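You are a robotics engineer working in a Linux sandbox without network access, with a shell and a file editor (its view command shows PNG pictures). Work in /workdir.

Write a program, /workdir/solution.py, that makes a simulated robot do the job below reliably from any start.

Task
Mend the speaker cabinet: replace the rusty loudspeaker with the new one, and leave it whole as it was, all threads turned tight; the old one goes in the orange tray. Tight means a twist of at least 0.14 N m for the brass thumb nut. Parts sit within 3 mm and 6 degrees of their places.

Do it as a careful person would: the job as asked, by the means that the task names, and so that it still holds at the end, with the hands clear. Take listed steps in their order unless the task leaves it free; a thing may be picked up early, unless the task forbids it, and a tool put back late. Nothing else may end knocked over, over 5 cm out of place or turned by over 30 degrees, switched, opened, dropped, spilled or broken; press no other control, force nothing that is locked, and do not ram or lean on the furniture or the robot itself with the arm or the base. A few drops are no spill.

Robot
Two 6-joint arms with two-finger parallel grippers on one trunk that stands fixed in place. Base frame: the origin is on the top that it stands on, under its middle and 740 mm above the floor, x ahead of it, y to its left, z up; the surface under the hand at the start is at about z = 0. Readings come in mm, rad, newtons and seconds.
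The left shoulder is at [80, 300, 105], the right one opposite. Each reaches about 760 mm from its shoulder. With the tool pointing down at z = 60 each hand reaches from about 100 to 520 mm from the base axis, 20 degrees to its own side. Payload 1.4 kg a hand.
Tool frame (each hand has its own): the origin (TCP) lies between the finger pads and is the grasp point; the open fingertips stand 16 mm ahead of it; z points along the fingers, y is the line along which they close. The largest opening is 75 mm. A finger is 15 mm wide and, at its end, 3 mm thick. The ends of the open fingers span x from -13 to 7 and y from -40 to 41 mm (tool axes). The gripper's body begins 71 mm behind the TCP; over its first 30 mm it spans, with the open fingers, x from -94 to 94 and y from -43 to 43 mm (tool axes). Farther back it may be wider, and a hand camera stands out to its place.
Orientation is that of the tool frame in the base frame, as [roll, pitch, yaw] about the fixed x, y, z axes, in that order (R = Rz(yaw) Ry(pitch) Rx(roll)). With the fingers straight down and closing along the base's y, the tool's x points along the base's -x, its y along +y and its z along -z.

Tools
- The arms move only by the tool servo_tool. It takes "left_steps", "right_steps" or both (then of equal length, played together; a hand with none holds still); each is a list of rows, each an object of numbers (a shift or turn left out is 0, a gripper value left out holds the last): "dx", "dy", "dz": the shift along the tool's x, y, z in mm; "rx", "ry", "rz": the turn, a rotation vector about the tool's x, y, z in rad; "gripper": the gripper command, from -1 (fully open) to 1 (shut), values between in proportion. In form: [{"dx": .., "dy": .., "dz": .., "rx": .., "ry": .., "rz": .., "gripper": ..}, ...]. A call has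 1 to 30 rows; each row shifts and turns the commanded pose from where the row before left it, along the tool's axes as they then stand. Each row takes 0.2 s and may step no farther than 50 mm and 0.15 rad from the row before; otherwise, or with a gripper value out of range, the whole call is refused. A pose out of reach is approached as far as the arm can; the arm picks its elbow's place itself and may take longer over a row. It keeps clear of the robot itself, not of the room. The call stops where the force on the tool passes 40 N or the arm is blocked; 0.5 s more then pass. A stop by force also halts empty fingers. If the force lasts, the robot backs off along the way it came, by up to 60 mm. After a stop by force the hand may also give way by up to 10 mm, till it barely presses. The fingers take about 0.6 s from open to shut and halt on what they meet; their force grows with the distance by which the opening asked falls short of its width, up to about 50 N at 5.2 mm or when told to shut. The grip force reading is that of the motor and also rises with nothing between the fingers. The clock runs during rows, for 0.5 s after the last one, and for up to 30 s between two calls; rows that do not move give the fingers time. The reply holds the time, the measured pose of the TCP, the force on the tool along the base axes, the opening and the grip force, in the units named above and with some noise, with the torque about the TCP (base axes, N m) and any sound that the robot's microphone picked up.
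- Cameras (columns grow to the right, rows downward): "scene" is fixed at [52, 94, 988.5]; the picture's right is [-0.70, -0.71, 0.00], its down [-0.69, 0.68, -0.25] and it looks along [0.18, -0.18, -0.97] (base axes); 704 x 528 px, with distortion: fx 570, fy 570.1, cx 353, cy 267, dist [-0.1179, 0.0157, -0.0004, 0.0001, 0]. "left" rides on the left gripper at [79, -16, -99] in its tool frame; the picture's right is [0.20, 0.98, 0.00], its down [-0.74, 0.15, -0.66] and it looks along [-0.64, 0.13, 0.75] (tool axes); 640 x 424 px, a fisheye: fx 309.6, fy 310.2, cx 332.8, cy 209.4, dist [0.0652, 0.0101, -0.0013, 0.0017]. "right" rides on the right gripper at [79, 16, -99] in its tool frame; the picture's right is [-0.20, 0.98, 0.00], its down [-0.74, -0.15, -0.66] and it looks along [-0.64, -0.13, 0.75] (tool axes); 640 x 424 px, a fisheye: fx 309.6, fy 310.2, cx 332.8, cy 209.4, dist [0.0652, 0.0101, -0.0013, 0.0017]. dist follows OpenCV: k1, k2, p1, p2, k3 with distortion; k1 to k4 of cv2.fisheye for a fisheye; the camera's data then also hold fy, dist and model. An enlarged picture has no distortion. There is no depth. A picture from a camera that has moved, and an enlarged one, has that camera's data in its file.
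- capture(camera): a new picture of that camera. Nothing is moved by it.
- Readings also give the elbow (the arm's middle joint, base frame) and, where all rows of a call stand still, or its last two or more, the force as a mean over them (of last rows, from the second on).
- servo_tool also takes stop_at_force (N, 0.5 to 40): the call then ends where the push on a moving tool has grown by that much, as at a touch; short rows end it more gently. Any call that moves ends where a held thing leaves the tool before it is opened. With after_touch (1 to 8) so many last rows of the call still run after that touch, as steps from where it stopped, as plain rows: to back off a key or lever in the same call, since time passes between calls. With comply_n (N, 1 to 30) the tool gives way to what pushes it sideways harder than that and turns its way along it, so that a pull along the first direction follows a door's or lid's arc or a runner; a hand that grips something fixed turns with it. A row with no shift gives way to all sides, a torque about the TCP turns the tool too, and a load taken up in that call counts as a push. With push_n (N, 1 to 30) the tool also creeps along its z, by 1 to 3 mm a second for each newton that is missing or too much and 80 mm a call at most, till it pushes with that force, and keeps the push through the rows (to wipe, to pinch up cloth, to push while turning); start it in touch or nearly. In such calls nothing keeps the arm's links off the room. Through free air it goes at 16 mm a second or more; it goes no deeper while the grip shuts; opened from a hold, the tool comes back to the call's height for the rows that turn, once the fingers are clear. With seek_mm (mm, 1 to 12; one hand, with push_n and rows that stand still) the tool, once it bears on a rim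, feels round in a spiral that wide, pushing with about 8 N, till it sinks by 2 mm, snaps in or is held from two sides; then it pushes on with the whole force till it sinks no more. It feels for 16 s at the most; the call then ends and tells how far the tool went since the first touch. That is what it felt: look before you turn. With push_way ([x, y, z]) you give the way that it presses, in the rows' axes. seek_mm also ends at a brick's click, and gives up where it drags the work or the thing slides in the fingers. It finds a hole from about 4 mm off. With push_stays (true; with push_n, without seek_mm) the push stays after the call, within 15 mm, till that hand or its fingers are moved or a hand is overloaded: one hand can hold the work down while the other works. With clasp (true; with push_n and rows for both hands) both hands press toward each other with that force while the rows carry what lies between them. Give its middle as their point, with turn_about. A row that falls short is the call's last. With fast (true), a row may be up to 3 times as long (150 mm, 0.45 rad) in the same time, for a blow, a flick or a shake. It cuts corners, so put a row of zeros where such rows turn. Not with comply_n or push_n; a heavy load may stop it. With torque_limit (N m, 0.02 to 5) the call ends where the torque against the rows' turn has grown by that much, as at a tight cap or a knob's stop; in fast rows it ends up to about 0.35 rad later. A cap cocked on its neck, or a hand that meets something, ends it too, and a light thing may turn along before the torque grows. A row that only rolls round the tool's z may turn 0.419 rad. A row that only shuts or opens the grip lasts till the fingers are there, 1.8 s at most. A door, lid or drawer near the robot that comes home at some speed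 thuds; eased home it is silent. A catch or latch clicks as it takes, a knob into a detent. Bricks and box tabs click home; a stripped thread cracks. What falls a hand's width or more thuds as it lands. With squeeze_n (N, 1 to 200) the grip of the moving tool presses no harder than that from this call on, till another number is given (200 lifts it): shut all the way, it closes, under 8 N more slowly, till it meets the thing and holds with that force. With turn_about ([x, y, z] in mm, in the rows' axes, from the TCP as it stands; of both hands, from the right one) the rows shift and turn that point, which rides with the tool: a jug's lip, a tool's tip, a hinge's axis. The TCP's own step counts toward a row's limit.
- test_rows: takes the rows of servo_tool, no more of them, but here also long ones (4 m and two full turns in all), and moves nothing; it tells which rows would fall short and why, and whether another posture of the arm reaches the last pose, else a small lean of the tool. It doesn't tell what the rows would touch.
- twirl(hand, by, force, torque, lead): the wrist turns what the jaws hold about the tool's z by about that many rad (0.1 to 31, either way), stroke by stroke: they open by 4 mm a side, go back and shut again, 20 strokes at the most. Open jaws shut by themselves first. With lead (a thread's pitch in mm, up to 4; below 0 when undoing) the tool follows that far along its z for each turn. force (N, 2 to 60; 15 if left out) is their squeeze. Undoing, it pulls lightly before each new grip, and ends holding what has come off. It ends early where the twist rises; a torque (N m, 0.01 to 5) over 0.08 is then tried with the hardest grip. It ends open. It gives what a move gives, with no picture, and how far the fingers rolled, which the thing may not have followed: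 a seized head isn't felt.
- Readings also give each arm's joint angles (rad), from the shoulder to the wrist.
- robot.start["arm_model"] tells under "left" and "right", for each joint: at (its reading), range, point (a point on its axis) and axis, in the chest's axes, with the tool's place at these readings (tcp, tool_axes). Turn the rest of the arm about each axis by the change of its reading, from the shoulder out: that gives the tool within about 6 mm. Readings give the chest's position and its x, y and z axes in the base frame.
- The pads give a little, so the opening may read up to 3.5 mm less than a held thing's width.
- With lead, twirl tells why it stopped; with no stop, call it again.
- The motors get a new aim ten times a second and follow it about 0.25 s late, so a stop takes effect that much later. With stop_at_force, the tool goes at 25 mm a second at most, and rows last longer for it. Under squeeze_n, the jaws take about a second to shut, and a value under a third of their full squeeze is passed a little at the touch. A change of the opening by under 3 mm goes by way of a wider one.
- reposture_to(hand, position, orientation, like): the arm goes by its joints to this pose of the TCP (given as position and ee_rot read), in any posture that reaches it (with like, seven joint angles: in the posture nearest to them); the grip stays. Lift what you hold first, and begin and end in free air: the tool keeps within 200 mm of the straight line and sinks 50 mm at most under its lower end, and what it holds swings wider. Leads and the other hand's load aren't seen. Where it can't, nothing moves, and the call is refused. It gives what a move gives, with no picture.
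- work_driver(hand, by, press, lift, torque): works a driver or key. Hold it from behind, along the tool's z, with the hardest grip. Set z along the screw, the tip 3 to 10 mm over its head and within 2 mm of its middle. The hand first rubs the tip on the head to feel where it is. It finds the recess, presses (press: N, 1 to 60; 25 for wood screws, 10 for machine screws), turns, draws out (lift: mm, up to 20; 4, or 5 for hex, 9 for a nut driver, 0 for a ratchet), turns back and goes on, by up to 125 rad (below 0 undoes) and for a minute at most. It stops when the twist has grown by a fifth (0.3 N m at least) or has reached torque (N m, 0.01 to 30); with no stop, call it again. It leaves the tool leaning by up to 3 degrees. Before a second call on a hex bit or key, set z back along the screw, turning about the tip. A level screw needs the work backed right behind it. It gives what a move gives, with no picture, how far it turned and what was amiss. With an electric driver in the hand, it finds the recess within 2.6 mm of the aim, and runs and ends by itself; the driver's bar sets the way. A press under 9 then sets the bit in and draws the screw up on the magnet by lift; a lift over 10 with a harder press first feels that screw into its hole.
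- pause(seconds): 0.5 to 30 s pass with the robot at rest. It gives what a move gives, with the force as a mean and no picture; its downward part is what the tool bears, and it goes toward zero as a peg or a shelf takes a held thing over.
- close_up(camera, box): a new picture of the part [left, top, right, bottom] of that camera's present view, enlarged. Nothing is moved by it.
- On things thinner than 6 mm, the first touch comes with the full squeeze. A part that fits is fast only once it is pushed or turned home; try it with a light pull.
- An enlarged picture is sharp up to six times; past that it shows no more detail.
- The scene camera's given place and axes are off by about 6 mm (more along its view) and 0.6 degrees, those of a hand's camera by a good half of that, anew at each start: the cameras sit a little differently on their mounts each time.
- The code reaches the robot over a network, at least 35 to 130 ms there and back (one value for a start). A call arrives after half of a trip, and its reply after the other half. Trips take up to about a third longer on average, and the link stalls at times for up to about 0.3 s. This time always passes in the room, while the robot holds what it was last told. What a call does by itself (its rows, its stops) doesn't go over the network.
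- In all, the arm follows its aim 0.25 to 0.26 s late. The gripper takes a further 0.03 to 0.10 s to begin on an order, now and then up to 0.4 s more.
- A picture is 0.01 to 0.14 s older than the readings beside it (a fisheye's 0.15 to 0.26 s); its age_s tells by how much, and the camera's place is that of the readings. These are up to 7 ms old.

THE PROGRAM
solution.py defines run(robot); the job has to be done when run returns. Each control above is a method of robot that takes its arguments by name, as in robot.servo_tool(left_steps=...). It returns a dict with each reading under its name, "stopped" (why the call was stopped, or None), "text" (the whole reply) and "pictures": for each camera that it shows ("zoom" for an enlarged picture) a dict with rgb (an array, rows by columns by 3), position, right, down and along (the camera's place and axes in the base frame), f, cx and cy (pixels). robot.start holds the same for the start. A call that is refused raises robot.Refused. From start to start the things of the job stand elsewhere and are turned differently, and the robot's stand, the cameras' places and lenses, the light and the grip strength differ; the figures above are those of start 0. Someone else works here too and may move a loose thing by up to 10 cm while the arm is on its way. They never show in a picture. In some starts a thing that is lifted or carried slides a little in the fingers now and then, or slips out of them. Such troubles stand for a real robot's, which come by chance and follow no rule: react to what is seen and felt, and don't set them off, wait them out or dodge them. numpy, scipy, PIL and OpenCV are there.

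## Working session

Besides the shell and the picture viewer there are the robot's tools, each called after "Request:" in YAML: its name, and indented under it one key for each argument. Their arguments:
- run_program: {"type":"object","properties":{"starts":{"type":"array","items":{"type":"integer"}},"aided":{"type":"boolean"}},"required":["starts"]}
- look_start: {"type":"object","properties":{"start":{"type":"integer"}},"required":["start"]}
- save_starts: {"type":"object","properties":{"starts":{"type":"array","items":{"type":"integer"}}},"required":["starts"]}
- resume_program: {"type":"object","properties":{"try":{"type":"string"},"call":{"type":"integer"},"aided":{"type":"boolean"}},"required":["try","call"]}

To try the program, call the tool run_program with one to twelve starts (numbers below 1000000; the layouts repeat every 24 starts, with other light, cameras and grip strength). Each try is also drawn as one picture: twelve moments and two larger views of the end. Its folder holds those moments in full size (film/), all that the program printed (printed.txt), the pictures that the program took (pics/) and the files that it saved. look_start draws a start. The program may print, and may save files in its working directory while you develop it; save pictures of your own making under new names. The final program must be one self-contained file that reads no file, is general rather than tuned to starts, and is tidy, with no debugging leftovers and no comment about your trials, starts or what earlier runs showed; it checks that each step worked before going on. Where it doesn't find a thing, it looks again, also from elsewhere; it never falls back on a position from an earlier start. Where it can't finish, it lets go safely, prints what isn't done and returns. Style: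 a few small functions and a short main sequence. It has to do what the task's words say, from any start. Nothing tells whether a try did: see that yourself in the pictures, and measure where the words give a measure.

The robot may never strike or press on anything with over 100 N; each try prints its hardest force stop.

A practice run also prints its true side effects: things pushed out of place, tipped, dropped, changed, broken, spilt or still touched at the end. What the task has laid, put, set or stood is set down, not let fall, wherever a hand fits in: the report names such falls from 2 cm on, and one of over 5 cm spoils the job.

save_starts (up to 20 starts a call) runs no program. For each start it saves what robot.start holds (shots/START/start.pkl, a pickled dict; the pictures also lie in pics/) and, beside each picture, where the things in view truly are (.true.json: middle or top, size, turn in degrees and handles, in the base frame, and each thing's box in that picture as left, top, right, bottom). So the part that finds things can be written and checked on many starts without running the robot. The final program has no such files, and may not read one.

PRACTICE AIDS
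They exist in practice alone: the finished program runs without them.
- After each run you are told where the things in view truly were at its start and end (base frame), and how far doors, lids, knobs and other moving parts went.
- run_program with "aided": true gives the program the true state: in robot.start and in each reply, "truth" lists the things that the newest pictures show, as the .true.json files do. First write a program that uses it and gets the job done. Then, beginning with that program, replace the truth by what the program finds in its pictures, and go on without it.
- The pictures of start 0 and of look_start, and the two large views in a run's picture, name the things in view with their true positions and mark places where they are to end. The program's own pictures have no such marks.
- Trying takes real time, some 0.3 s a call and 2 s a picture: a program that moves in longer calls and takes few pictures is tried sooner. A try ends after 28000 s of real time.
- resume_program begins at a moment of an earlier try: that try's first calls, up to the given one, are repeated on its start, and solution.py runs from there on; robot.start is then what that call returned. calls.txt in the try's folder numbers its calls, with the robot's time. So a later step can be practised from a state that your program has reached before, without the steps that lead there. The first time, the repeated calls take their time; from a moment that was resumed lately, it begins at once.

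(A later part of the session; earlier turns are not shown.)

```bash
cd /workdir; ls -R runs/003_start4 | head -50; cat runs/003_start4/calls.txt; head -20 runs/003_start4/printed.txt; cd runs/003_start4; python3 -c "
import cv2,numpy as np
ims=[cv2.resize(cv2.imread(n+'.png'),(704,528)) for n in ['sheet','cab','new','s1','s2','s3']]
cv2.imwrite('/workdir/v/a.png',np.vstack([np.hstack(ims[:3]),np.hstack(ims[3:])]))"
```

```text
runs/003_start4:
cab.png
calls.txt
film
film.png
new.png
pics
printed.txt
s1.png
s2.png
s3.png
sheet.png
solution.py

runs/003_start4/film:
00_0s.png
01_0s.png
02_0s.png
03_0s.png
04_0s.png
05_0s.png
06_2s.png
07_2s.png
08_2s.png
09_2s.png
10_2s.png
11_2s.png

runs/003_start4/pics:
000_left.json
000_left.png
000_right.json
000_right.png
000_scene.json
000_scene.png
001_zoom.json
001_zoom.png
002_zoom.json
002_zoom.png
003_zoom.json
003_zoom.png
004_zoom.json
004_zoom.png
005_zoom.json
005_zoom.png
006_zoom.json
006_zoom.png
007_right.json
007_right.png
008_zoom.json
1 0.1 s close_up
2 0.2 s close_up
3 0.3 s close_up
4 0.5 s close_up
5 0.6 s close_up
6 0.7 s close_up
7 0.8 s capture
8 0.9 s close_up
9 1.9 s servo_tool
sheet {'position': array([-140.5,  406.3,  873.9]), 'right': array([-0.8301, -0.5576,  0.    ]), 'down': array([-0.4249,  0.6325, -0.6476]), 'along': array([ 0.3611, -0.5375, -0.762 ]), 'f': 1136.6, 'cx': 682.5, 'cy': 426.5, 'age_s': 0.04, 'rgb': (525, 704, 3)} None ['stopped', 'text', '1.79 times; it has an f, cx and cy of its own', 'truth', 'pictures']
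1.79 times; it has an f, cx and cy of its own
cab {'position': array([-140.5,  406.3,  873.9]), 'right': array([-0.8301, -0.5576,  0.    ]), 'down': array([-0.4249,  0.6325, -0.6476]), 'along': array([ 0.3611, -0.5375, -0.762 ]), 'f': 2539.6, 'cx': 726.9, 'cy': 270.3, 'age_s': 0.027, 'rgb': (525, 704, 3)} None ['stopped', 'text', '3.99 times; it has an f, cx and cy of its own', 'truth', 'pictures']
3.99 times; it has an f, cx and cy of its own
new {'position': array([-140.5,  406.3,  873.9]), 'right': array([-0.8301, -0.5576,  0.    ]), 'down': array([-0.4249,  0.6325, -0.6476]), 'along': array([ 0.3611, -0.5375, -0.762 ]), 'f': 4746.9, 'cx': -0.3, 'cy': 52.4, 'age_s': 0.014, 'rgb': (525, 704, 3)} None ['stopped', 'text', '7.47 times; it has an f, cx and cy of its own', 'truth', 'pictures']
7.47 times; it has an f, cx and cy of its own
s1 {'position': array([-140.5,  406.3,  873.9]), 'right': array([-0.8301, -0.5576,  0.    ]), 'down': array([-0.4249,  0.6325, -0.6476]), 'along': array([ 0.3611, -0.5375, -0.762 ]), 'f': 2660.9, 'cx': 1309.4, 'cy': 723.0, 'age_s': 0.041, 'rgb': (525, 704, 3)} None ['stopped', 'text', '4.19 times; it has an f, cx and cy of its own', 'truth', 'pictures']
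4.19 times; it has an f, cx and cy of its own
s2 {'position': array([-140.5,  406.3,  873.9]), 'right': array([-0.8301, -0.5576,  0.    ]), 'down': array([-0.4249,  0.6325, -0.6476]), 'along': array([ 0.3611, -0.5375, -0.762 ]), 'f': 2670.2, 'cx': 1007.9, 'cy': 849.4, 'age_s': 0.018, 'rgb': (525, 704, 3)} None ['stopped', 'text', '4.20 times; it has an f, cx and cy of its own', 'truth', 'pictures']
4.20 times; it has an f, cx and cy of its own
s3 {'position': array([-140.5,  406.3,  873.9]), 'right': array([-0.8301, -0.5576,  0.    ]), 'down': array([-0.4249,  0.6325, -0.6476]), 'along': array([ 0.3611, -0.5375, -0.762 ]), 'f': 2719.2, 'cx': 1191.8, 'cy': 380.3, 'age_s': 0.018, 'rgb': (525, 704, 3)} None ['stopped', 'text', '4.28 times; it has an f, cx and cy of its own', 'truth', 'pictures']
4.28 times; it has an f, cx and cy of its own
taken
{'position': array([ 319.5, -283.2,  230. ]), 'right': array([0.1975, 0.9802, 0.0081]), 'down': array([ 0.734 , -0.1533,  0.6616]), 'along': array([ 0.6498, -0.1248, -0.7499]), 'f': 915.9, 'cx': 429.7, 'cy': 351.8, 'age_s': 0.232, 'rgb': (640, 640, 3)}
t: 1.9
left_position: [397.8, 298.1, 137.2]
left_ee_rot: [-3.138, 0.002, -3.136]
left_force: [-0.5, -0.7, 0.3]
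left_moment: [0.01, 0.01, 0.01]
left_gripper_width: 75.1
```

View /workdir/v/a.png

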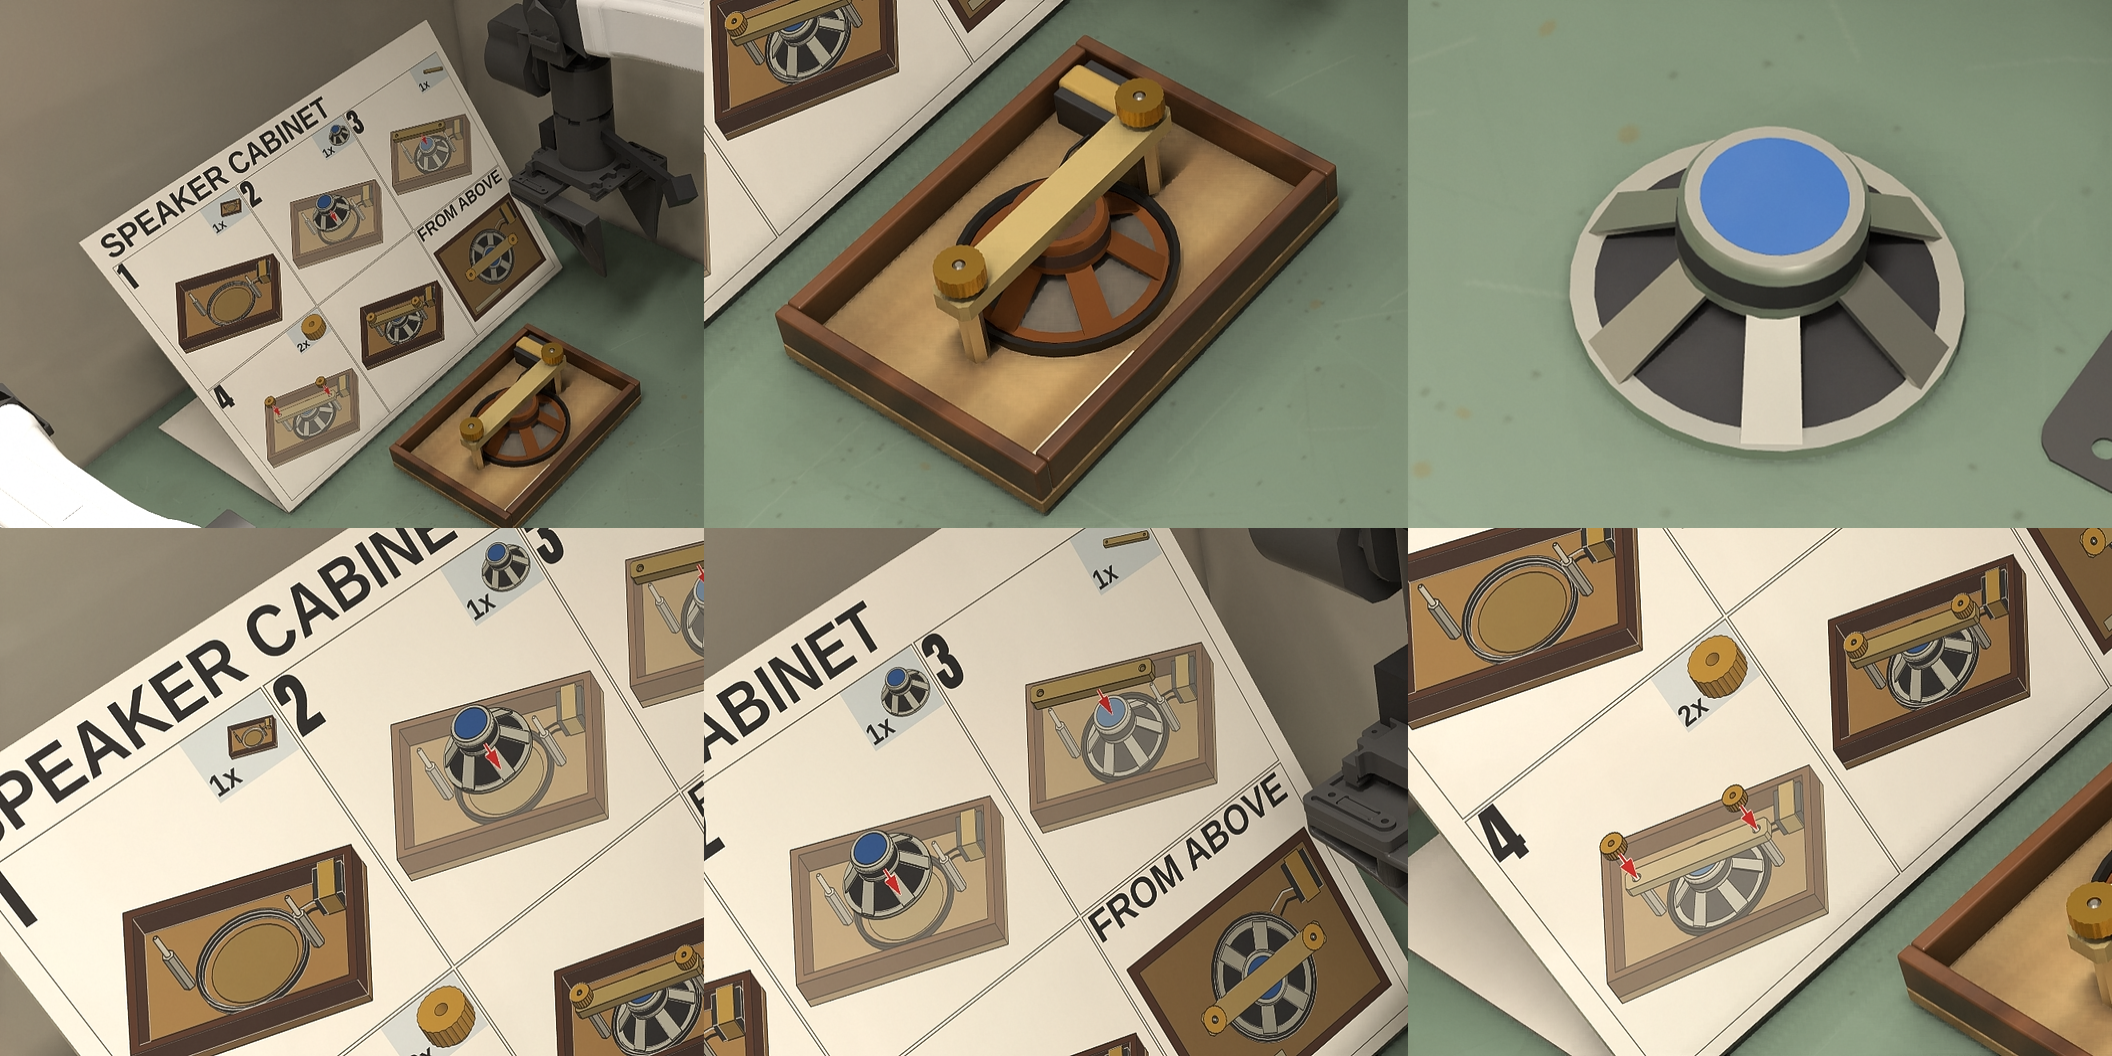

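```bash
cd /workdir; python3 -c "
import json,pickle,numpy as np
from scipy.spatial.transform import Rotation as Ro
np.set_printoptions(precision=3,suppress=True,linewidth=200)
for i in range(0,24,2):
    s=pickle.load(open(f'shots/{i}/start.pkl','rb'))
    p=s['pictures']['right']
    R=Ro.from_euler('xyz',s['right_ee_rot']).as_matrix()
    print(i,R.T@(p['position']-np.array(s['right_position'])),R.T@p['right'],R.T@p['along'],p['f'],p['fy'],p['cx'],p['cy'],p['dist'],p['rgb'].shape, s['pictures']['scene']['f'],s['pictures']['scene']['model'] if 'model' in s['pictures']['scene'] else None)
ims=[pickle.load(open(f'shots/{i}/start.pkl','rb'))['pictures']['right']['rgb'][:,:,::-1] for i in (1,2,3,5,7,8)]
import cv2
cv2.imwrite('v/a.png',np.vstack([np.hstack(ims[:3]),np.hstack(ims[3:])]))
"
cat > solution.py <<'EOF'
import numpy as np, cv2, pickle
from scipy.spatial.transform import Rotation as Ro
np.set_printoptions(precision=2,suppress=True,linewidth=200)
def pose(r): return np.array(r['right_position']), Ro.from_euler('xyz',r['right_ee_rot']).as_matrix()
def down(yaw,tilt=0): return (Ro.from_euler('z',yaw)*Ro.from_euler('y',-tilt)).as_matrix()@np.diag([-1.,1,-1])
def rows(p0,R0,p1,R1,step=25,ang=0.12,n=None):
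    rv=Ro.from_matrix(R0.T@R1).as_rotvec()
    n=n or max(1,int(np.ceil(max(np.linalg.norm(p1-p0)/step,np.linalg.norm(rv)/ang))))
    out=[];R=R0
    for i in range(n):
        d=R.T@(p1-p0)/n
        out.append(dict(zip(('dx','dy','dz','rx','ry','rz'),map(float,[*d,*(rv/n)]))))
        R=R@Ro.from_rotvec(rv/n).as_matrix()
    return out
def run(robot):
    r=robot.start
    T={t['name']:t for t in r['truth']}
    c=np.array(T['speaker cabinet']['centre']); 
    pc,Rc=pose(r)
    log=[]
    def go(p,R,**k):
        nonlocal r,pc,Rc
        r=robot.servo_tool(right_steps=rows(pc,Rc,np.array(p,float),R),**k)
        pc,Rc=np.array(p,float),R
        pm,Rm=pose(r)
        print('cmd',pc,'err',pm-pc,np.degrees(Ro.from_matrix(Rm@Rc.T).as_rotvec()),'F',r['right_force'],r['right_joint angles'],r['stopped'],[k for k in r if 'reach' in k])
    def shot(n,zoom=None):
        q=robot.capture(camera='right')['pictures']['right'] if zoom is None else robot.close_up(camera='right',box=zoom)['pictures']['zoom']
        log.append((n,q,{k:v for k,v in r.items() if k!='pictures'}))
    for yaw,dx,dy,z,t in [(0,0,0,140,0),(0,0,60,110,0),(0,0,-60,110,0),(1.0,0,0,120,0),(1.9,0,0,120,0),(-0.8,0,0,120,0),(0,50,0,170,0),(0,-40,0,170,0),(0,0,60,92,0)]:
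        go([c[0]+dx,c[1]+dy,z],down(yaw,t))
        r=robot.pause(seconds=0.5); print('   after pause',pose(r)[0]-pc)
        shot('v'); shot('z',[120,0,544,424])
    shot('zz',[250,130,420,300])
    go([c[0],c[1],130],down(0))
    for ax in range(3):
        for s in (1,1,1,1,1,1,-1,-1,-1,-1,-1,-1):
            p=pc.copy();p[ax]+=s
            go(p,Rc)
    for g in (0,0.41,1):
        r=robot.servo_tool(right_steps=[{'gripper':g},{},{}]); print(r['right_gripper_width'],r['right_grasp_force'],pose(r)[0]-pc)
        shot('g');shot('gz',[220,100,450,330])
    print(r['text'])
    pickle.dump(log,open('log.pkl','wb'))
EOF
```

```text
0 [ 78.144  15.987 -99.332] [-0.205  0.979  0.001] [-0.643 -0.135  0.753] 309.6 310.2 332.8 209.4 [ 0.065  0.01  -0.001  0.002] (424, 640, 3) 570.0 radial
2 [ 79.894  16.709 -99.301] [-0.202  0.979 -0.001] [-0.642 -0.132  0.755] 309.6 310.2 332.8 209.4 [ 0.065  0.01  -0.001  0.002] (424, 640, 3) 635.7 radial
4 [ 78.909  15.68  -99.254] [-0.204  0.979  0.   ] [-0.643 -0.134  0.754] 309.6 310.2 332.8 209.4 [ 0.065  0.01  -0.001  0.002] (424, 640, 3) 635.7 radial
6 [ 79.587  15.913 -99.384] [-0.203  0.979 -0.001] [-0.645 -0.133  0.753] 309.6 310.2 332.8 209.4 [ 0.065  0.01  -0.001  0.002] (424, 640, 3) 617.0 radial
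8 [ 78.662  15.572 -99.542] [-0.203  0.979  0.002] [-0.643 -0.135  0.754] 309.6 310.2 332.8 209.4 [ 0.065  0.01  -0.001  0.002] (424, 640, 3) 635.7 radial
10 [ 79.19   16.414 -99.51 ] [-0.201  0.979 -0.001] [-0.643 -0.132  0.755] 309.6 310.2 332.8 209.4 [ 0.065  0.01  -0.001  0.002] (424, 640, 3) 559.9 radial
12 [ 78.788  15.713 -99.25 ] [-0.203  0.979  0.001] [-0.642 -0.134  0.755] 309.6 310.2 332.8 209.4 [ 0.065  0.01  -0.001  0.002] (424, 640, 3) 635.7 radial
14 [ 78.787  15.314 -99.268] [-0.201  0.979 -0.001] [-0.644 -0.132  0.754] 309.6 310.2 332.8 209.4 [ 0.065  0.01  -0.001  0.002] (424, 640, 3) 570.9 radial
16 [ 78.267  16.775 -99.324] [-0.205  0.979 -0.001] [-0.643 -0.133  0.754] 309.6 310.2 332.8 209.4 [ 0.065  0.01  -0.001  0.002] (424, 640, 3) 635.7 radial
18 [ 79.262  15.77  -99.401] [-0.204  0.979 -0.001] [-0.642 -0.133  0.755] 309.6 310.2 332.8 209.4 [ 0.065  0.01  -0.001  0.002] (424, 640, 3) 635.7 radial
20 [ 78.16   16.676 -99.676] [-0.202  0.979  0.   ] [-0.644 -0.133  0.753] 309.6 310.2 332.8 209.4 [ 0.065  0.01  -0.001  0.002] (424, 640, 3) 569.3 radial
22 [ 79.319  17.23  -99.296] [-0.204  0.979  0.001] [-0.642 -0.135  0.754] 309.6 310.2 332.8 209.4 [ 0.065  0.01  -0.001  0.002] (424, 640, 3) 635.7 radial
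```

Request:
run_program:
  starts: [0]
  aided: true

```text
start 0: the program ran to its end; ended at 71 s after 83 calls; force stops 0; side effects: none; picture: runs/004_start0/film.png
truly, at the start (base frame, mm): speaker cabinet middle [289.0, -101.0, 36.0], turned -78.0 degrees; new loudspeaker middle [229.0, -344.0, 19.0], turned 179.0 degrees; clamp bar middle [289.0, -101.0, 53.0], turned -78.0 degrees; brass thumb nut middle [277.0, -42.0, 64.0], turned -78.0 degrees; brass thumb nut middle [301.0, -160.0, 64.0], turned -78.0 degrees; rusty loudspeaker middle [289.0, -101.0, 30.0], turned -78.0 degrees; orange tray top [285.0, 97.0, 4.0], turned -90.0 degrees; purple coil middle [412.0, 300.0, 36.0], turned -80.0 degrees; fuse plug middle [348.0, 300.0, 23.0], turned -90.0 degrees; green coil middle [476.0, 300.0, 36.0], turned -65.0 degrees; black fluted knob middle [412.0, 230.0, 30.0], turned -90.0 degrees; voltage plug middle [348.0, 230.0, 23.0], turned -90.0 degrees; coil block middle [350.0, 265.0, 10.0], turned -90.0 degrees; yellow coil middle [476.0, 230.0, 36.0], turned -110.0 degrees; dial bulb middle [284.0, 300.0, 27.0], turned -90.0 degrees; dial bulb middle [284.0, 230.0, 27.0], turned -90.0 degrees
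truly, at the end (base frame, mm): speaker cabinet middle [289.0, -101.0, 36.0], turned -78.0 degrees; new loudspeaker middle [229.0, -344.0, 19.0], turned 179.0 degrees; clamp bar middle [289.0, -101.0, 53.0], turned -78.0 degrees; brass thumb nut middle [277.0, -42.0, 64.0], turned -78.0 degrees; brass thumb nut middle [301.0, -160.0, 64.0], turned -78.0 degrees; rusty loudspeaker middle [289.0, -101.0, 30.0], turned -78.0 degrees; orange tray top [285.0, 97.0, 4.0], turned -90.0 degrees; purple coil middle [412.0, 300.0, 36.0], turned -80.0 degrees; fuse plug middle [348.0, 300.0, 23.0], turned -90.0 degrees; green coil middle [476.0, 300.0, 36.0], turned -65.0 degrees; black fluted knob middle [412.0, 230.0, 30.0], turned -90.0 degrees; voltage plug middle [348.0, 230.0, 23.0], turned -90.0 degrees; coil block middle [350.0, 265.0, 10.0], turned -90.0 degrees; yellow coil middle [476.0, 230.0, 36.0], turned -110.0 degrees; dial bulb middle [284.0, 300.0, 27.0], turned -90.0 degrees; dial bulb middle [284.0, 230.0, 27.0], turned -90.0 degrees
, 1.592, 1.316, 1.571, 0.766] None []
cmd [ 289. -101.  132.] err [ -7.1   6.3 -10.9] [ 0.31 -0.25 -6.91] F [1.1, -0.1, -1.9] [0.646, 0.225, 0.0, 1.59, 1.321, 1.571, 0.764] None []
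cmd [ 289. -101.  133.] err [ -7.    5.6 -11. ] [ 0.19 -0.24 -6.91] F [0.6, 0.3, -1.3] [0.644, 0.223, 0.0, 1.588, 1.325, 1.571, 0.764] None []
cmd [ 289. -101.  134.] err [ -7.6   5.5 -11.1] [ 0.19 -0.24 -6.91] F [1.1, 0.4, -1.2] [0.644, 0.222, 0.0, 1.588, 1.326, 1.571, 0.764] None []
cmd [ 289. -101.  135.] err [ -7.4   6.2 -11.1] [ 0.25 -0.3  -6.79] F [-0.1, -0.3, -2.3] [0.646, 0.222, 0.0, 1.583, 1.33, 1.571, 0.764] None []
cmd [ 289. -101.  136.] err [ -6.3   6.2 -10.1] [ 0.41 -0.43 -6.91] F [-1.9, -1.4, -1.3] [0.644, 0.222, 0.0, 1.574, 1.335, 1.571, 0.764] None []
cmd [ 289. -101.  135.] err [ -7.6   5.5 -10.5] [ 0.3  -0.31 -6.79] F [2.2, 1.8, 0.5] [0.644, 0.22, 0.0, 1.581, 1.333, 1.571, 0.764] None []
cmd [ 289. -101.  134.] err [ -7.9   5.4 -10.3] [ 0.2  -0.18 -6.79] F [1.5, 1.3, 1.3] [0.646, 0.222, 0.0, 1.585, 1.332, 1.571, 0.764] None []
cmd [ 289. -101.  133.] err [ -8.3   4.8 -10.3] [ 0.08 -0.12 -6.91] F [2.5, 2.0, 1.4] [0.644, 0.22, 0.0, 1.588, 1.33, 1.571, 0.764] None []
cmd [ 289. -101.  132.] err [-8.1  5.2 -9.8] [ 0.2  -0.18 -6.79] F [1.3, 1.0, 0.9] [0.646, 0.222, 0.0, 1.59, 1.326, 1.571, 0.764] None []
cmd [ 289. -101.  131.] err [ -8.5   4.3 -10. ] [ 0.08 -0.12 -6.91] F [2.4, 1.2, 1.1] [0.644, 0.22, 0.0, 1.595, 1.323, 1.571, 0.763] None []
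cmd [ 289. -101.  130.] err [ -8.5   5.1 -10.1] [ 0.08 -0.12 -6.79] F [1.0, 3.2, 0.8] [0.644, 0.22, 0.0, 1.6, 1.319, 1.571, 0.764] None []
38.1 0.2 [ -7.8   5.  -10. ]
22.0 0.0 [-8.1  5.1 -9.9]
0.0 38.9 [-8.2  5.2 -9.9]
t: 70.2
left_position: [399.2, 296.8, 118.7]
left_ee_rot: [-3.135, 0.007, -3.14]
left_force: [0.4, -0.2, 0.4]
left_mean force: [0.18, 0.04, -0.2]
left_moment: [-0.01, -0.01, 0.01]
left_gripper_width: 74.9
left_grasp_force: 0.0
left_joint angles: [0.005, 0.429, 0.0, 1.325, 1.381, 1.564, 0.007]
left_elbow: [190.1, 298.9, 345.1]
right_position: [280.8, -95.8, 120.1]
right_ee_rot: [3.14, 0.002, 3.026]
right_force: [-0.7, -0.1, 1.1]
right_mean force: [0.05, 0.22, -0.06]
right_moment: [0.03, -0.03, -0.05]
right_gripper_width: 0.0
right_grasp_force: 38.9
right_joint angles: [0.644, 0.222, 0.0, 1.597, 1.319, 1.571, 0.761]
right_elbow: [122.8, -253.0, 362.9]
right joints allow a turn about the tool's z of: [1.222, -2.967]
chest position: [-0.1, 0.3, 105.1]
chest axes: [[1.0, 0.0, 0.0], [0.0, 1.0, 0.0], [0.0, 0.0, 1.0]]
```

```bash
cd /workdir; head -56 runs/004_start0/printed.txt | cut -c1-220; cd runs/004_start0; python3 -c "
import cv2,numpy as np,pickle
L=pickle.load(open('log.pkl','rb'))
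ims=[cv2.resize(q['rgb'][:,:,::-1],(640,424)) for n,q,r in L if n=='v']
cv2.imwrite('/workdir/v/b.png',np.vstack([np.hstack(ims[:3]),np.hstack(ims[3:6]),np.hstack(ims[6:9])]))
for n,q,r in L: print(n,q['rgb'].shape,q['f'],q['cx'],q['cy'])"
```

```text
cmd [ 289. -101.  140.] err [-0.2 -1.5  0.2] [ 0.49 -0.17  0.32] F [-1.7, -1.1, -1.3] [0.625, 0.243, 0.0, 1.491, 1.4, 1.566, 0.618] None []
   after pause [-0.2 -1.4  0.3]
cmd [289. -41. 110.] err [-1.2 -1.9  2.4] [0.21 0.17 0.32] F [-3.6, -3.6, -1.2] [0.756, 0.396, 0.0, 1.4, 1.346, 1.566, 0.75] None []
   after pause [-1.1 -1.7  2.1]
cmd [ 289. -161.  110.] err [-2.2  0.3 -0.3] [ 0.09  0.06 -0.21] F [2.3, 1.9, 1.4] [0.473, 0.124, 0.0, 1.754, 1.264, 1.569, 0.476] None []
   after pause [-2.2  0.2 -0.3]
cmd [ 289. -101.  120.] err [ 0.5 -0.5  0.1] [ 0.22 -0.18 -0.48] F [-3.0, -2.4, -0.6] [0.749, 0.278, 0.0, 1.525, 1.333, 1.571, -0.244] None []
   after pause [ 0.7 -0.2  0.1]
cmd [ 289. -101.  120.] err [-0.6 -0.5 -0.5] [-0.03  0.09 -0.25] F [2.6, 1.9, 1.3] [0.841, 0.19, 0.0, 1.637, 1.314, 1.571, -1.054] None []
   after pause [-0.6 -0.5 -0.6]
cmd [ 289. -101.  120.] err [ 0.1 -0.2 -0.5] [-0.06  0.07  0.37] F [-0.8, -0.3, -0.8] [0.572, 0.143, 0.0, 1.693, 1.307, 1.571, 1.367] None []
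   after pause [ 0.3  0.  -0.2]
cmd [ 339. -101.  170.] err [-7.5 -0.3 -9.1] [ 0.34 -0.6  -6.91] F [-2.9, -1.7, -1.7] [0.552, 0.389, 0.0, 1.213, 1.527, 1.571, 0.672] None ['right hand out of reach, approached as far as the arm can']
   after pause [-7.5 -0.3 -9.1]
cmd [ 249. -101.  170.] err [ -8.4   8.7 -11.9] [ 0.09 -0.01 -6.39] F [2.7, 2.0, 1.9] [0.735, 0.119, 0.0, 1.567, 1.452, 1.569, 0.846] None []
   after pause [ -8.6   8.7 -11.9]
cmd [289. -41.  92.] err [-2.   4.3 -9.2] [ 0.2  -0.13 -6.51] F [-3.9, -3.6, -0.3] [0.761, 0.398, 0.0, 1.513, 1.227, 1.569, 0.876] None []
   after pause [-2.   4.5 -9.4]
cmd [ 289. -101.  130.] err [ -7.2   6.9 -11.1] [ 0.41 -0.43 -6.97] F [2.0, 2.8, 1.3] [0.646, 0.222, 0.0, 1.6, 1.307, 1.571, 0.768] None []
cmd [ 290. -101.  130.] err [ -7.6   6.5 -10.7] [ 0.41 -0.43 -6.97] F [-0.4, 0.1, -1.2] [0.644, 0.222, 0.0, 1.599, 1.311, 1.571, 0.766] None []
cmd [ 291. -101.  130.] err [ -8.4   6.  -10.4] [ 0.41 -0.43 -6.91] F [-1.6, -0.5, -1.6] [0.642, 0.222, 0.0, 1.599, 1.312, 1.571, 0.764] None []
cmd [ 292. -101.  130.] err [ -8.7   5.6 -10.3] [ 0.41 -0.43 -6.91] F [-3.6, -1.2, -1.2] [0.642, 0.223, 0.0, 1.597, 1.312, 1.571, 0.763] None []
cmd [ 293. -101.  130.] err [ -8.5   5.8 -10.3] [ 0.46 -0.54 -6.91] F [-1.7, -0.8, -0.9] [0.639, 0.227, 0.0, 1.592, 1.312, 1.571, 0.761] None []
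cmd [ 294. -101.  130.] err [ -7.9   5.2 -10.1] [ 0.46 -0.54 -6.91] F [-2.5, -1.4, -1.5] [0.635, 0.23, 0.0, 1.587, 1.312, 1.571, 0.756] None []
cmd [ 295. -101.  130.] err [ -7.8   5.5 -10.1] [ 0.46 -0.54 -6.96] F [-2.7, -0.5, -1.4] [0.634, 0.234, 0.0, 1.583, 1.314, 1.571, 0.756] None []
cmd [ 294. -101.  130.] err [ -7.3   5.3 -10.3] [ 0.4  -0.54 -6.91] F [0.3, 1.3, 0.6] [0.634, 0.232, 0.0, 1.585, 1.314, 1.571, 0.756] None []
cmd [ 293. -101.  130.] err [ -7.    4.8 -10.7] [ 0.41 -0.43 -6.91] F [1.8, 2.1, 0.8] [0.634, 0.232, 0.0, 1.588, 1.314, 1.571, 0.756] None []
cmd [ 292. -101.  130.] err [ -6.5   5.3 -10.7] [ 0.3  -0.36 -6.79] F [0.9, 1.1, -0.2] [0.637, 0.232, 0.0, 1.588, 1.314, 1.571, 0.756] None []
cmd [ 291. -101.  130.] err [ -7.6   4.9 -11. ] [ 0.19 -0.24 -6.68] F [2.0, 1.2, 1.9] [0.639, 0.227, 0.0, 1.595, 1.314, 1.571, 0.756] None []
cmd [ 290. -101.  130.] err [ -7.1   5.2 -10.9] [ 0.2  -0.18 -6.62] F [1.5, -0.5, -0.1] [0.642, 0.227, 0.0, 1.595, 1.314, 1.571, 0.756] None []
cmd [ 289. -101.  130.] err [ -6.9   5.4 -10.3] [ 0.3  -0.3  -6.51] F [3.1, 1.5, 0.9] [0.644, 0.223, 0.0, 1.597, 1.314, 1.571, 0.757] None []
cmd [ 289. -100.  130.] err [ -7.5   5.  -10.4] [ 0.3  -0.3  -6.39] F [0.0, -0.3, -1.0] [0.646, 0.223, 0.0, 1.597, 1.314, 1.571, 0.759] None []
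cmd [289. -99. 130.] err [-7.2  5.4 -9.3] [ 0.35 -0.42 -6.39] F [-1.5, -0.6, -1.7] [0.649, 0.223, 0.0, 1.592, 1.316, 1.571, 0.761] None []
cmd [289. -98. 130.] err [-7.2  4.4 -9.2] [ 0.35 -0.42 -6.39] F [-1.0, -1.4, -0.6] [0.649, 0.223, 0.0, 1.592, 1.316, 1.571, 0.761] None []
cmd [289. -97. 130.] err [ -7.3   4.3 -10.1] [ 0.36 -0.36 -6.39] F [-2.8, -1.7, -1.6] [0.651, 0.227, 0.0, 1.59, 1.314, 1.571, 0.763] None []
cmd [289. -96. 130.] err [ -7.3   4.5 -10.1] [ 0.41 -0.42 -6.39] F [-2.3, -1.8, -1.3] [0.654, 0.229, 0.0, 1.588, 1.316, 1.571, 0.766] None []
cmd [289. -95. 130.] err [-7.   4.6 -9.8] [ 0.41 -0.42 -6.39] F [-2.5, -2.6, -1.8] [0.656, 0.232, 0.0, 1.583, 1.316, 1.571, 0.768] None []
cmd [289. -96. 130.] err [-7.   5.6 -9.8] [ 0.41 -0.42 -6.39] F [-2.0, -3.0, -1.8] [0.656, 0.232, 0.0, 1.583, 1.316, 1.571, 0.768] None []
cmd [289. -97. 130.] err [-6.2  5.8 -9.5] [ 0.47 -0.43 -6.62] F [0.4, 0.3, 0.6] [0.653, 0.232, 0.0, 1.585, 1.316, 1.571, 0.768] None []
cmd [289. -98. 130.] err [-6.2  6.7 -9.5] [ 0.35 -0.42 -6.62] F [-0.1, 0.2, -0.1] [0.653, 0.232, 0.0, 1.585, 1.316, 1.571, 0.768] None []
cmd [289. -99. 130.] err [ -6.4   5.9 -10.4] [ 0.3  -0.31 -6.79] F [1.7, 1.4, 0.6] [0.648, 0.229, 0.0, 1.59, 1.316, 1.571, 0.768] None []
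cmd [ 289. -100.  130.] err [-6.4  5.9 -9.8] [ 0.42 -0.31 -6.91] F [3.1, 2.4, 0.9] [0.646, 0.225, 0.0, 1.592, 1.316, 1.571, 0.766] None []
cmd [ 289. -101.  130.] err [-6.4  6.9 -9.8] [ 0.42 -0.31 -6.91] F [1.6, 1.9, 0.6] [0.646, 0.225, 0.0, 1.592, 1.316, 1.571, 0.766] None []
cmd [ 289. -101.  131.] err [ -6.5   6.8 -10.8] [ 0.42 -0.31 -6.91] F [2.4, 1.4, 0.7] [0.646, 0.225, 0.0, 1.592, 1.316, 1.571, 0.766] None []
cmd [ 289. -101.  132.] err [ -7.1   6.3 -10.9] [ 0.31 -0.25 -6.91] F [1.1, -0.1, -1.9] [0.646, 0.225, 0.0, 1.59, 1.321, 1.571, 0.764] None []
cmd [ 289. -101.  133.] err [ -7.    5.6 -11. ] [ 0.19 -0.24 -6.91] F [0.6, 0.3, -1.3] [0.644, 0.223, 0.0, 1.588, 1.325, 1.571, 0.764] None []
cmd [ 289. -101.  134.] err [ -7.6   5.5 -11.1] [ 0.19 -0.24 -6.91] F [1.1, 0.4, -1.2] [0.644, 0.222, 0.0, 1.588, 1.326, 1.571, 0.764] None []
cmd [ 289. -101.  135.] err [ -7.4   6.2 -11.1] [ 0.25 -0.3  -6.79] F [-0.1, -0.3, -2.3] [0.646, 0.222, 0.0, 1.583, 1.33, 1.571, 0.764] None []
cmd [ 289. -101.  136.] err [ -6.3   6.2 -10.1] [ 0.41 -0.43 -6.91] F [-1.9, -1.4, -1.3] [0.644, 0.222, 0.0, 1.574, 1.335, 1.571, 0.764] None []
cmd [ 289. -101.  135.] err [ -7.6   5.5 -10.5] [ 0.3  -0.31 -6.79] F [2.2, 1.8, 0.5] [0.644, 0.22, 0.0, 1.581, 1.333, 1.571, 0.764] None []
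cmd [ 289. -101.  134.] err [ -7.9   5.4 -10.3] [ 0.2  -0.18 -6.79] F [1.5, 1.3, 1.3] [0.646, 0.222, 0.0, 1.585, 1.332, 1.571, 0.764] None []
cmd [ 289. -101.  133.] err [ -8.3   4.8 -10.3] [ 0.08 -0.12 -6.91] F [2.5, 2.0, 1.4] [0.644, 0.22, 0.0, 1.588, 1.33, 1.571, 0.764] None []
cmd [ 289. -101.  132.] err [-8.1  5.2 -9.8] [ 0.2  -0.18 -6.79] F [1.3, 1.0, 0.9] [0.646, 0.222, 0.0, 1.59, 1.326, 1.571, 0.764] None []
cmd [ 289. -101.  131.] err [ -8.5   4.3 -10. ] [ 0.08 -0.12 -6.91] F [2.4, 1.2, 1.1] [0.644, 0.22, 0.0, 1.595, 1.323, 1.571, 0.763] None []
cmd [ 289. -101.  130.] err [ -8.5   5.1 -10.1] [ 0.08 -0.12 -6.79] F [1.0, 3.2, 0.8] [0.644, 0.22, 0.0, 1.6, 1.319, 1.571, 0.764] None []
38.1 0.2 [ -7.8   5.  -10. ]
v (424, 640, 3) 309.6 332.8 209.4
z (640, 640, 3) 348.9 321.4 314.6
v (424, 640, 3) 309.6 332.8 209.4
z (640, 640, 3) 348.9 321.4 314.6
v (424, 640, 3) 309.6 332.8 209.4
z (640, 640, 3) 348.9 321.4 314.6
v (424, 640, 3) 309.6 332.8 209.4
z (640, 640, 3) 348.9 321.4 314.6
v (424, 640, 3) 309.6 332.8 209.4
z (640, 640, 3) 348.9 321.4 314.6
v (424, 640, 3) 309.6 332.8 209.4
z (640, 640, 3) 348.9 321.4 314.6
v (424, 640, 3) 309.6 332.8 209.4
z (640, 640, 3) 348.9 321.4 314.6
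v (424, 640, 3) 309.6 332.8 209.4
z (640, 640, 3) 348.9 321.4 314.6
v (424, 640, 3) 309.6 332.8 209.4
z (640, 640, 3) 348.9 321.4 314.6
zz (640, 640, 3) 1115.7 311.4 297.9
g (424, 640, 3) 309.6 332.8 209.4
gz (640, 640, 3) 794.5 313.2 303.0
g (424, 640, 3) 309.6 332.8 209.4
gz (640, 640, 3) 794.5 313.2 303.0
g (424, 640, 3) 309.6 332.8 209.4
gz (640, 640, 3) 794.5 313.2 303.0
```

View /workdir/v/b.png

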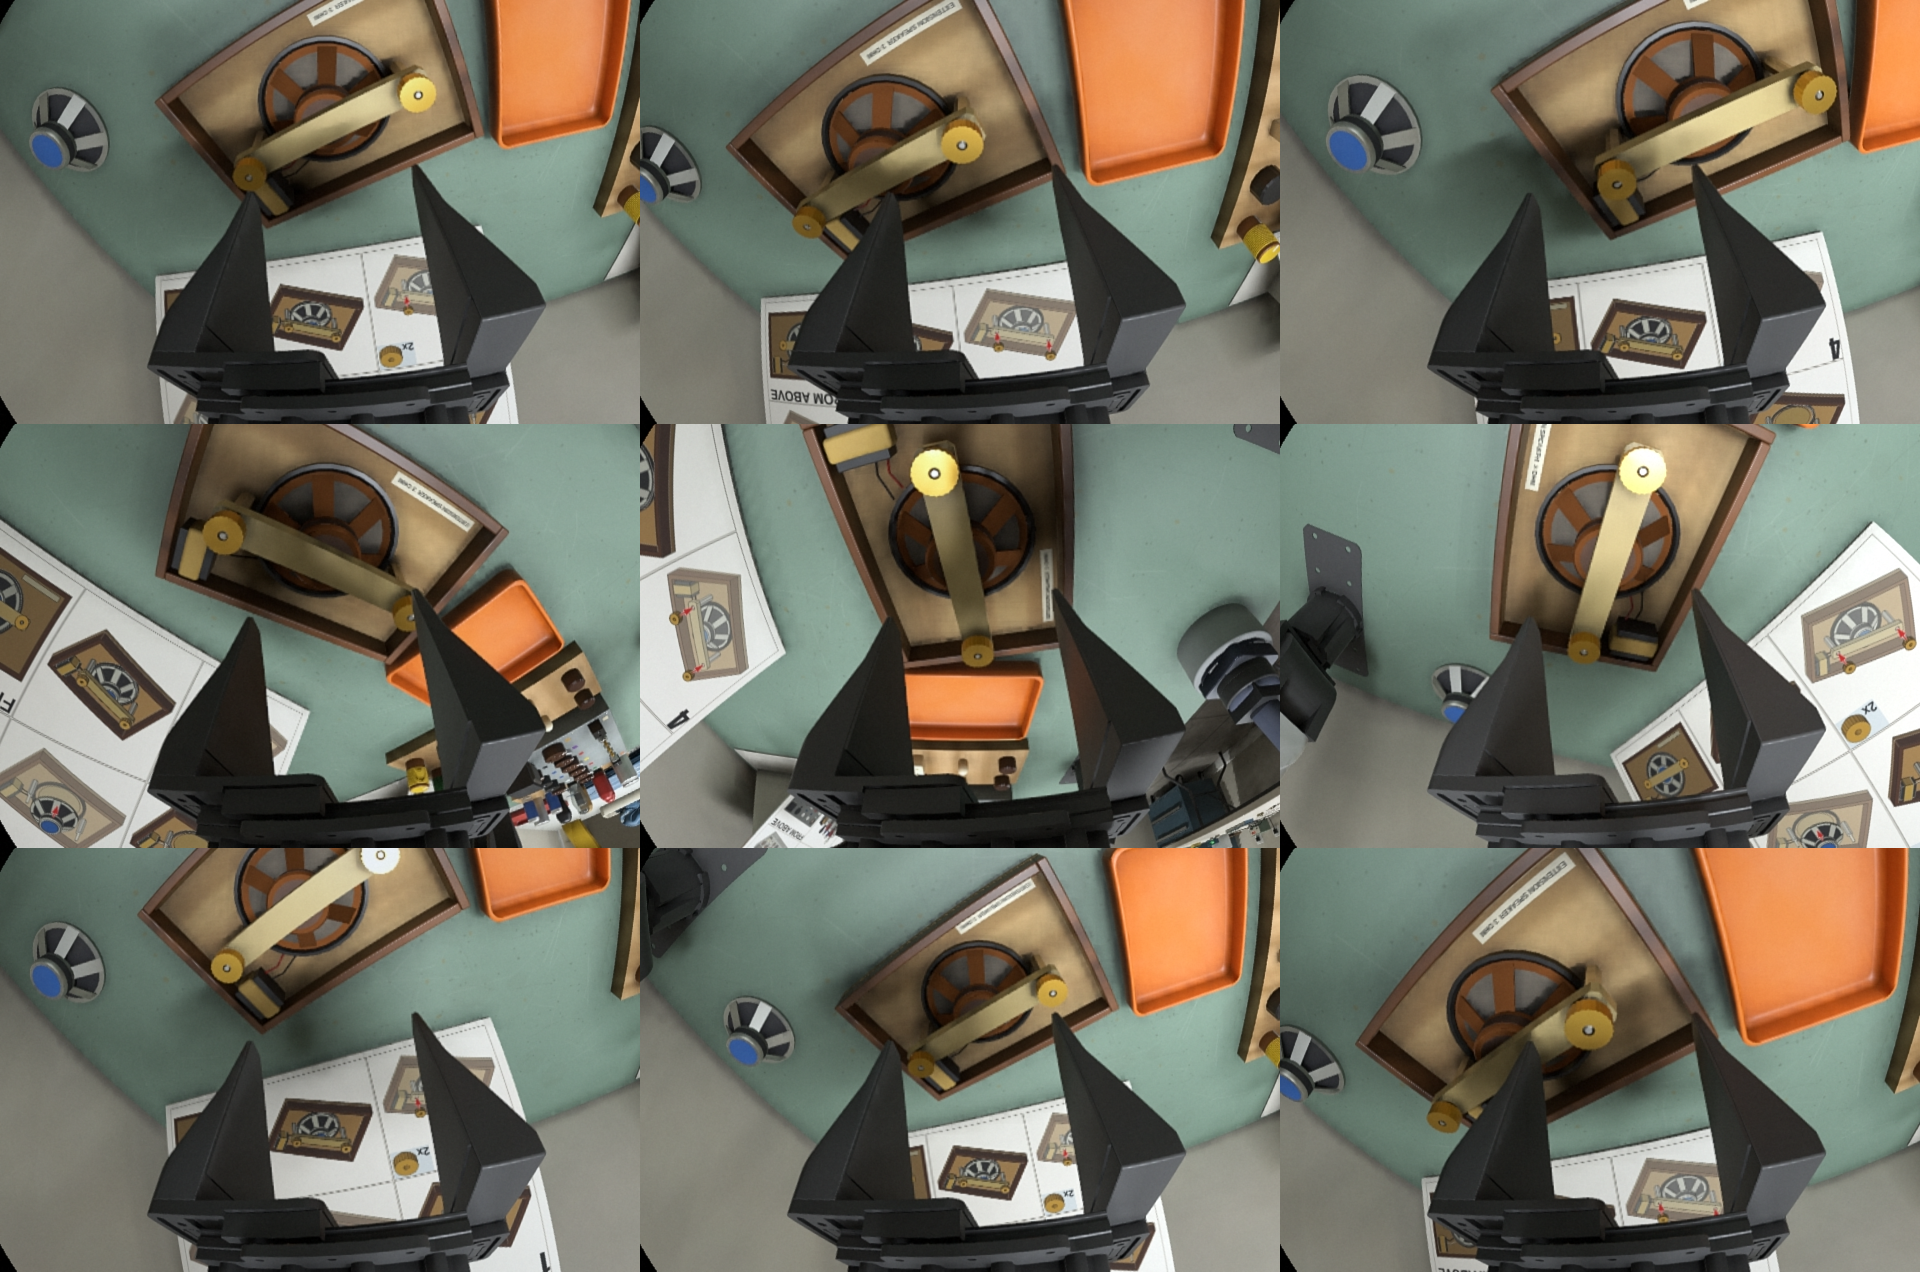

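```bash
cd /workdir/runs/004_start0; python3 -c "
import cv2,numpy as np,pickle
from scipy.spatial.transform import Rotation as Ro
np.set_printoptions(precision=3,suppress=True,linewidth=200)
L=pickle.load(open('log.pkl','rb'))
ims=[q['rgb'][:,:,::-1] for n,q,r in L if n=='z'][:2]+[q['rgb'][:,:,::-1] for n,q,r in L if n in('zz','gz')]
cv2.imwrite('/workdir/v/b.png',np.vstack([np.hstack(ims[:3]),np.hstack(ims[3:6])]))
for n,p,s in L:
    R=Ro.from_euler('xyz',s['right_ee_rot']).as_matrix()
    print(n,p['position'],R.T@(p['position']-np.array(s['right_position'])),R.T@p['right'],R.T@p['along'])
print(L[0][2]['truth'][:2])
"
```

```text
v [210.2 -87.8 239.9] [ 78.218  15.897 -99.702] [-0.204  0.979 -0.   ] [-0.644 -0.134  0.754]
z [210.3 -87.8 239.9] [ 78.118  15.896 -99.702] [-0.204  0.979 -0.   ] [-0.644 -0.134  0.754]
v [210.1 -27.4 211.8] [ 78.012  16.291 -99.377] [-0.204  0.979  0.002] [-0.644 -0.135  0.753]
z [210.1 -27.4 211.8] [ 78.012  16.291 -99.377] [-0.204  0.979  0.002] [-0.644 -0.135  0.753]
v [ 208.9 -144.4  209.2] [ 78.09   16.122 -99.396] [-0.203  0.979  0.001] [-0.643 -0.134  0.754]
z [ 208.9 -144.4  209.2] [ 78.09   16.122 -99.396] [-0.203  0.979  0.001] [-0.643 -0.134  0.754]
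v [ 233.1 -159.   219.4] [ 78.856  15.672 -99.705] [-0.204  0.979  0.001] [-0.643 -0.135  0.754]
z [ 233.1 -159.   219.4] [ 78.856  15.672 -99.705] [-0.204  0.979  0.001] [-0.643 -0.135  0.754]
v [ 298.9 -181.6  219.2] [ 79.263  15.769 -99.775] [-0.204  0.979  0.   ] [-0.642 -0.134  0.755]
z [ 298.9 -181.6  219.2] [ 79.263  15.769 -99.775] [-0.204  0.979  0.   ] [-0.642 -0.134  0.755]
v [246.8 -33.4 219.4] [ 78.029  16.795 -99.627] [-0.204  0.979  0.001] [-0.643 -0.135  0.754]
z [246.8 -33.4 219.4] [ 78.029  16.795 -99.627] [-0.204  0.979  0.001] [-0.643 -0.135  0.754]
v [254.8 -76.4 259.4] [ 78.15   16.146 -99.182] [-0.204  0.979  0.   ] [-0.643 -0.135  0.754]
z [254.8 -76.4 259.4] [ 78.15   16.146 -99.182] [-0.204  0.979  0.   ] [-0.643 -0.135  0.754]
v [164.3 -67.9 257.7] [ 78.344  15.932 -99.575] [-0.204  0.979 -0.   ] [-0.643 -0.134  0.754]
z [164.3 -67.9 257.7] [ 78.344  15.932 -99.575] [-0.204  0.979 -0.   ] [-0.643 -0.134  0.754]
v [211.  -11.9 182.2] [ 78.099  16.185 -99.699] [-0.204  0.979 -0.   ] [-0.643 -0.134  0.754]
z [211.  -11.9 182.2] [ 78.099  16.185 -99.699] [-0.204  0.979 -0.   ] [-0.643 -0.134  0.754]
zz [211.  -11.9 182.2] [ 78.099  16.185 -99.699] [-0.204  0.979 -0.   ] [-0.643 -0.134  0.754]
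g [205.6 -70.7 219.4] [ 77.896  16.18  -99.53 ] [-0.204  0.979 -0.   ] [-0.643 -0.134  0.754]
gz [205.6 -70.6 219.4] [ 77.908  16.279 -99.53 ] [-0.204  0.979 -0.   ] [-0.643 -0.134  0.754]
g [205.3 -70.9 219.5] [ 77.78   16.272 -99.53 ] [-0.204  0.979  0.   ] [-0.643 -0.134  0.754]
gz [205.3 -70.9 219.5] [ 77.78   16.272 -99.53 ] [-0.204  0.979  0.   ] [-0.643 -0.134  0.754]
g [205.2 -70.8 219.5] [ 77.78   16.272 -99.53 ] [-0.204  0.979  0.   ] [-0.643 -0.134  0.754]
gz [205.2 -70.8 219.5] [ 77.78   16.272 -99.53 ] [-0.204  0.979  0.   ] [-0.643 -0.134  0.754]
[{'name': 'speaker cabinet', 'centre': [289.0, -101.0, 36.0], 'size': [210.0, 150.0, 71.0], 'yaw': -78.0, 'tilt': 0, 'foot_top_z': [0.0, 71.0]}, {'name': 'new loudspeaker', 'centre': [229.0, -344.0, 19.0], 'size': [92.0, 92.0, 38.0], 'yaw': 179.0, 'tilt': 0, 'foot_top_z': [0.0, 38.0]}]
```

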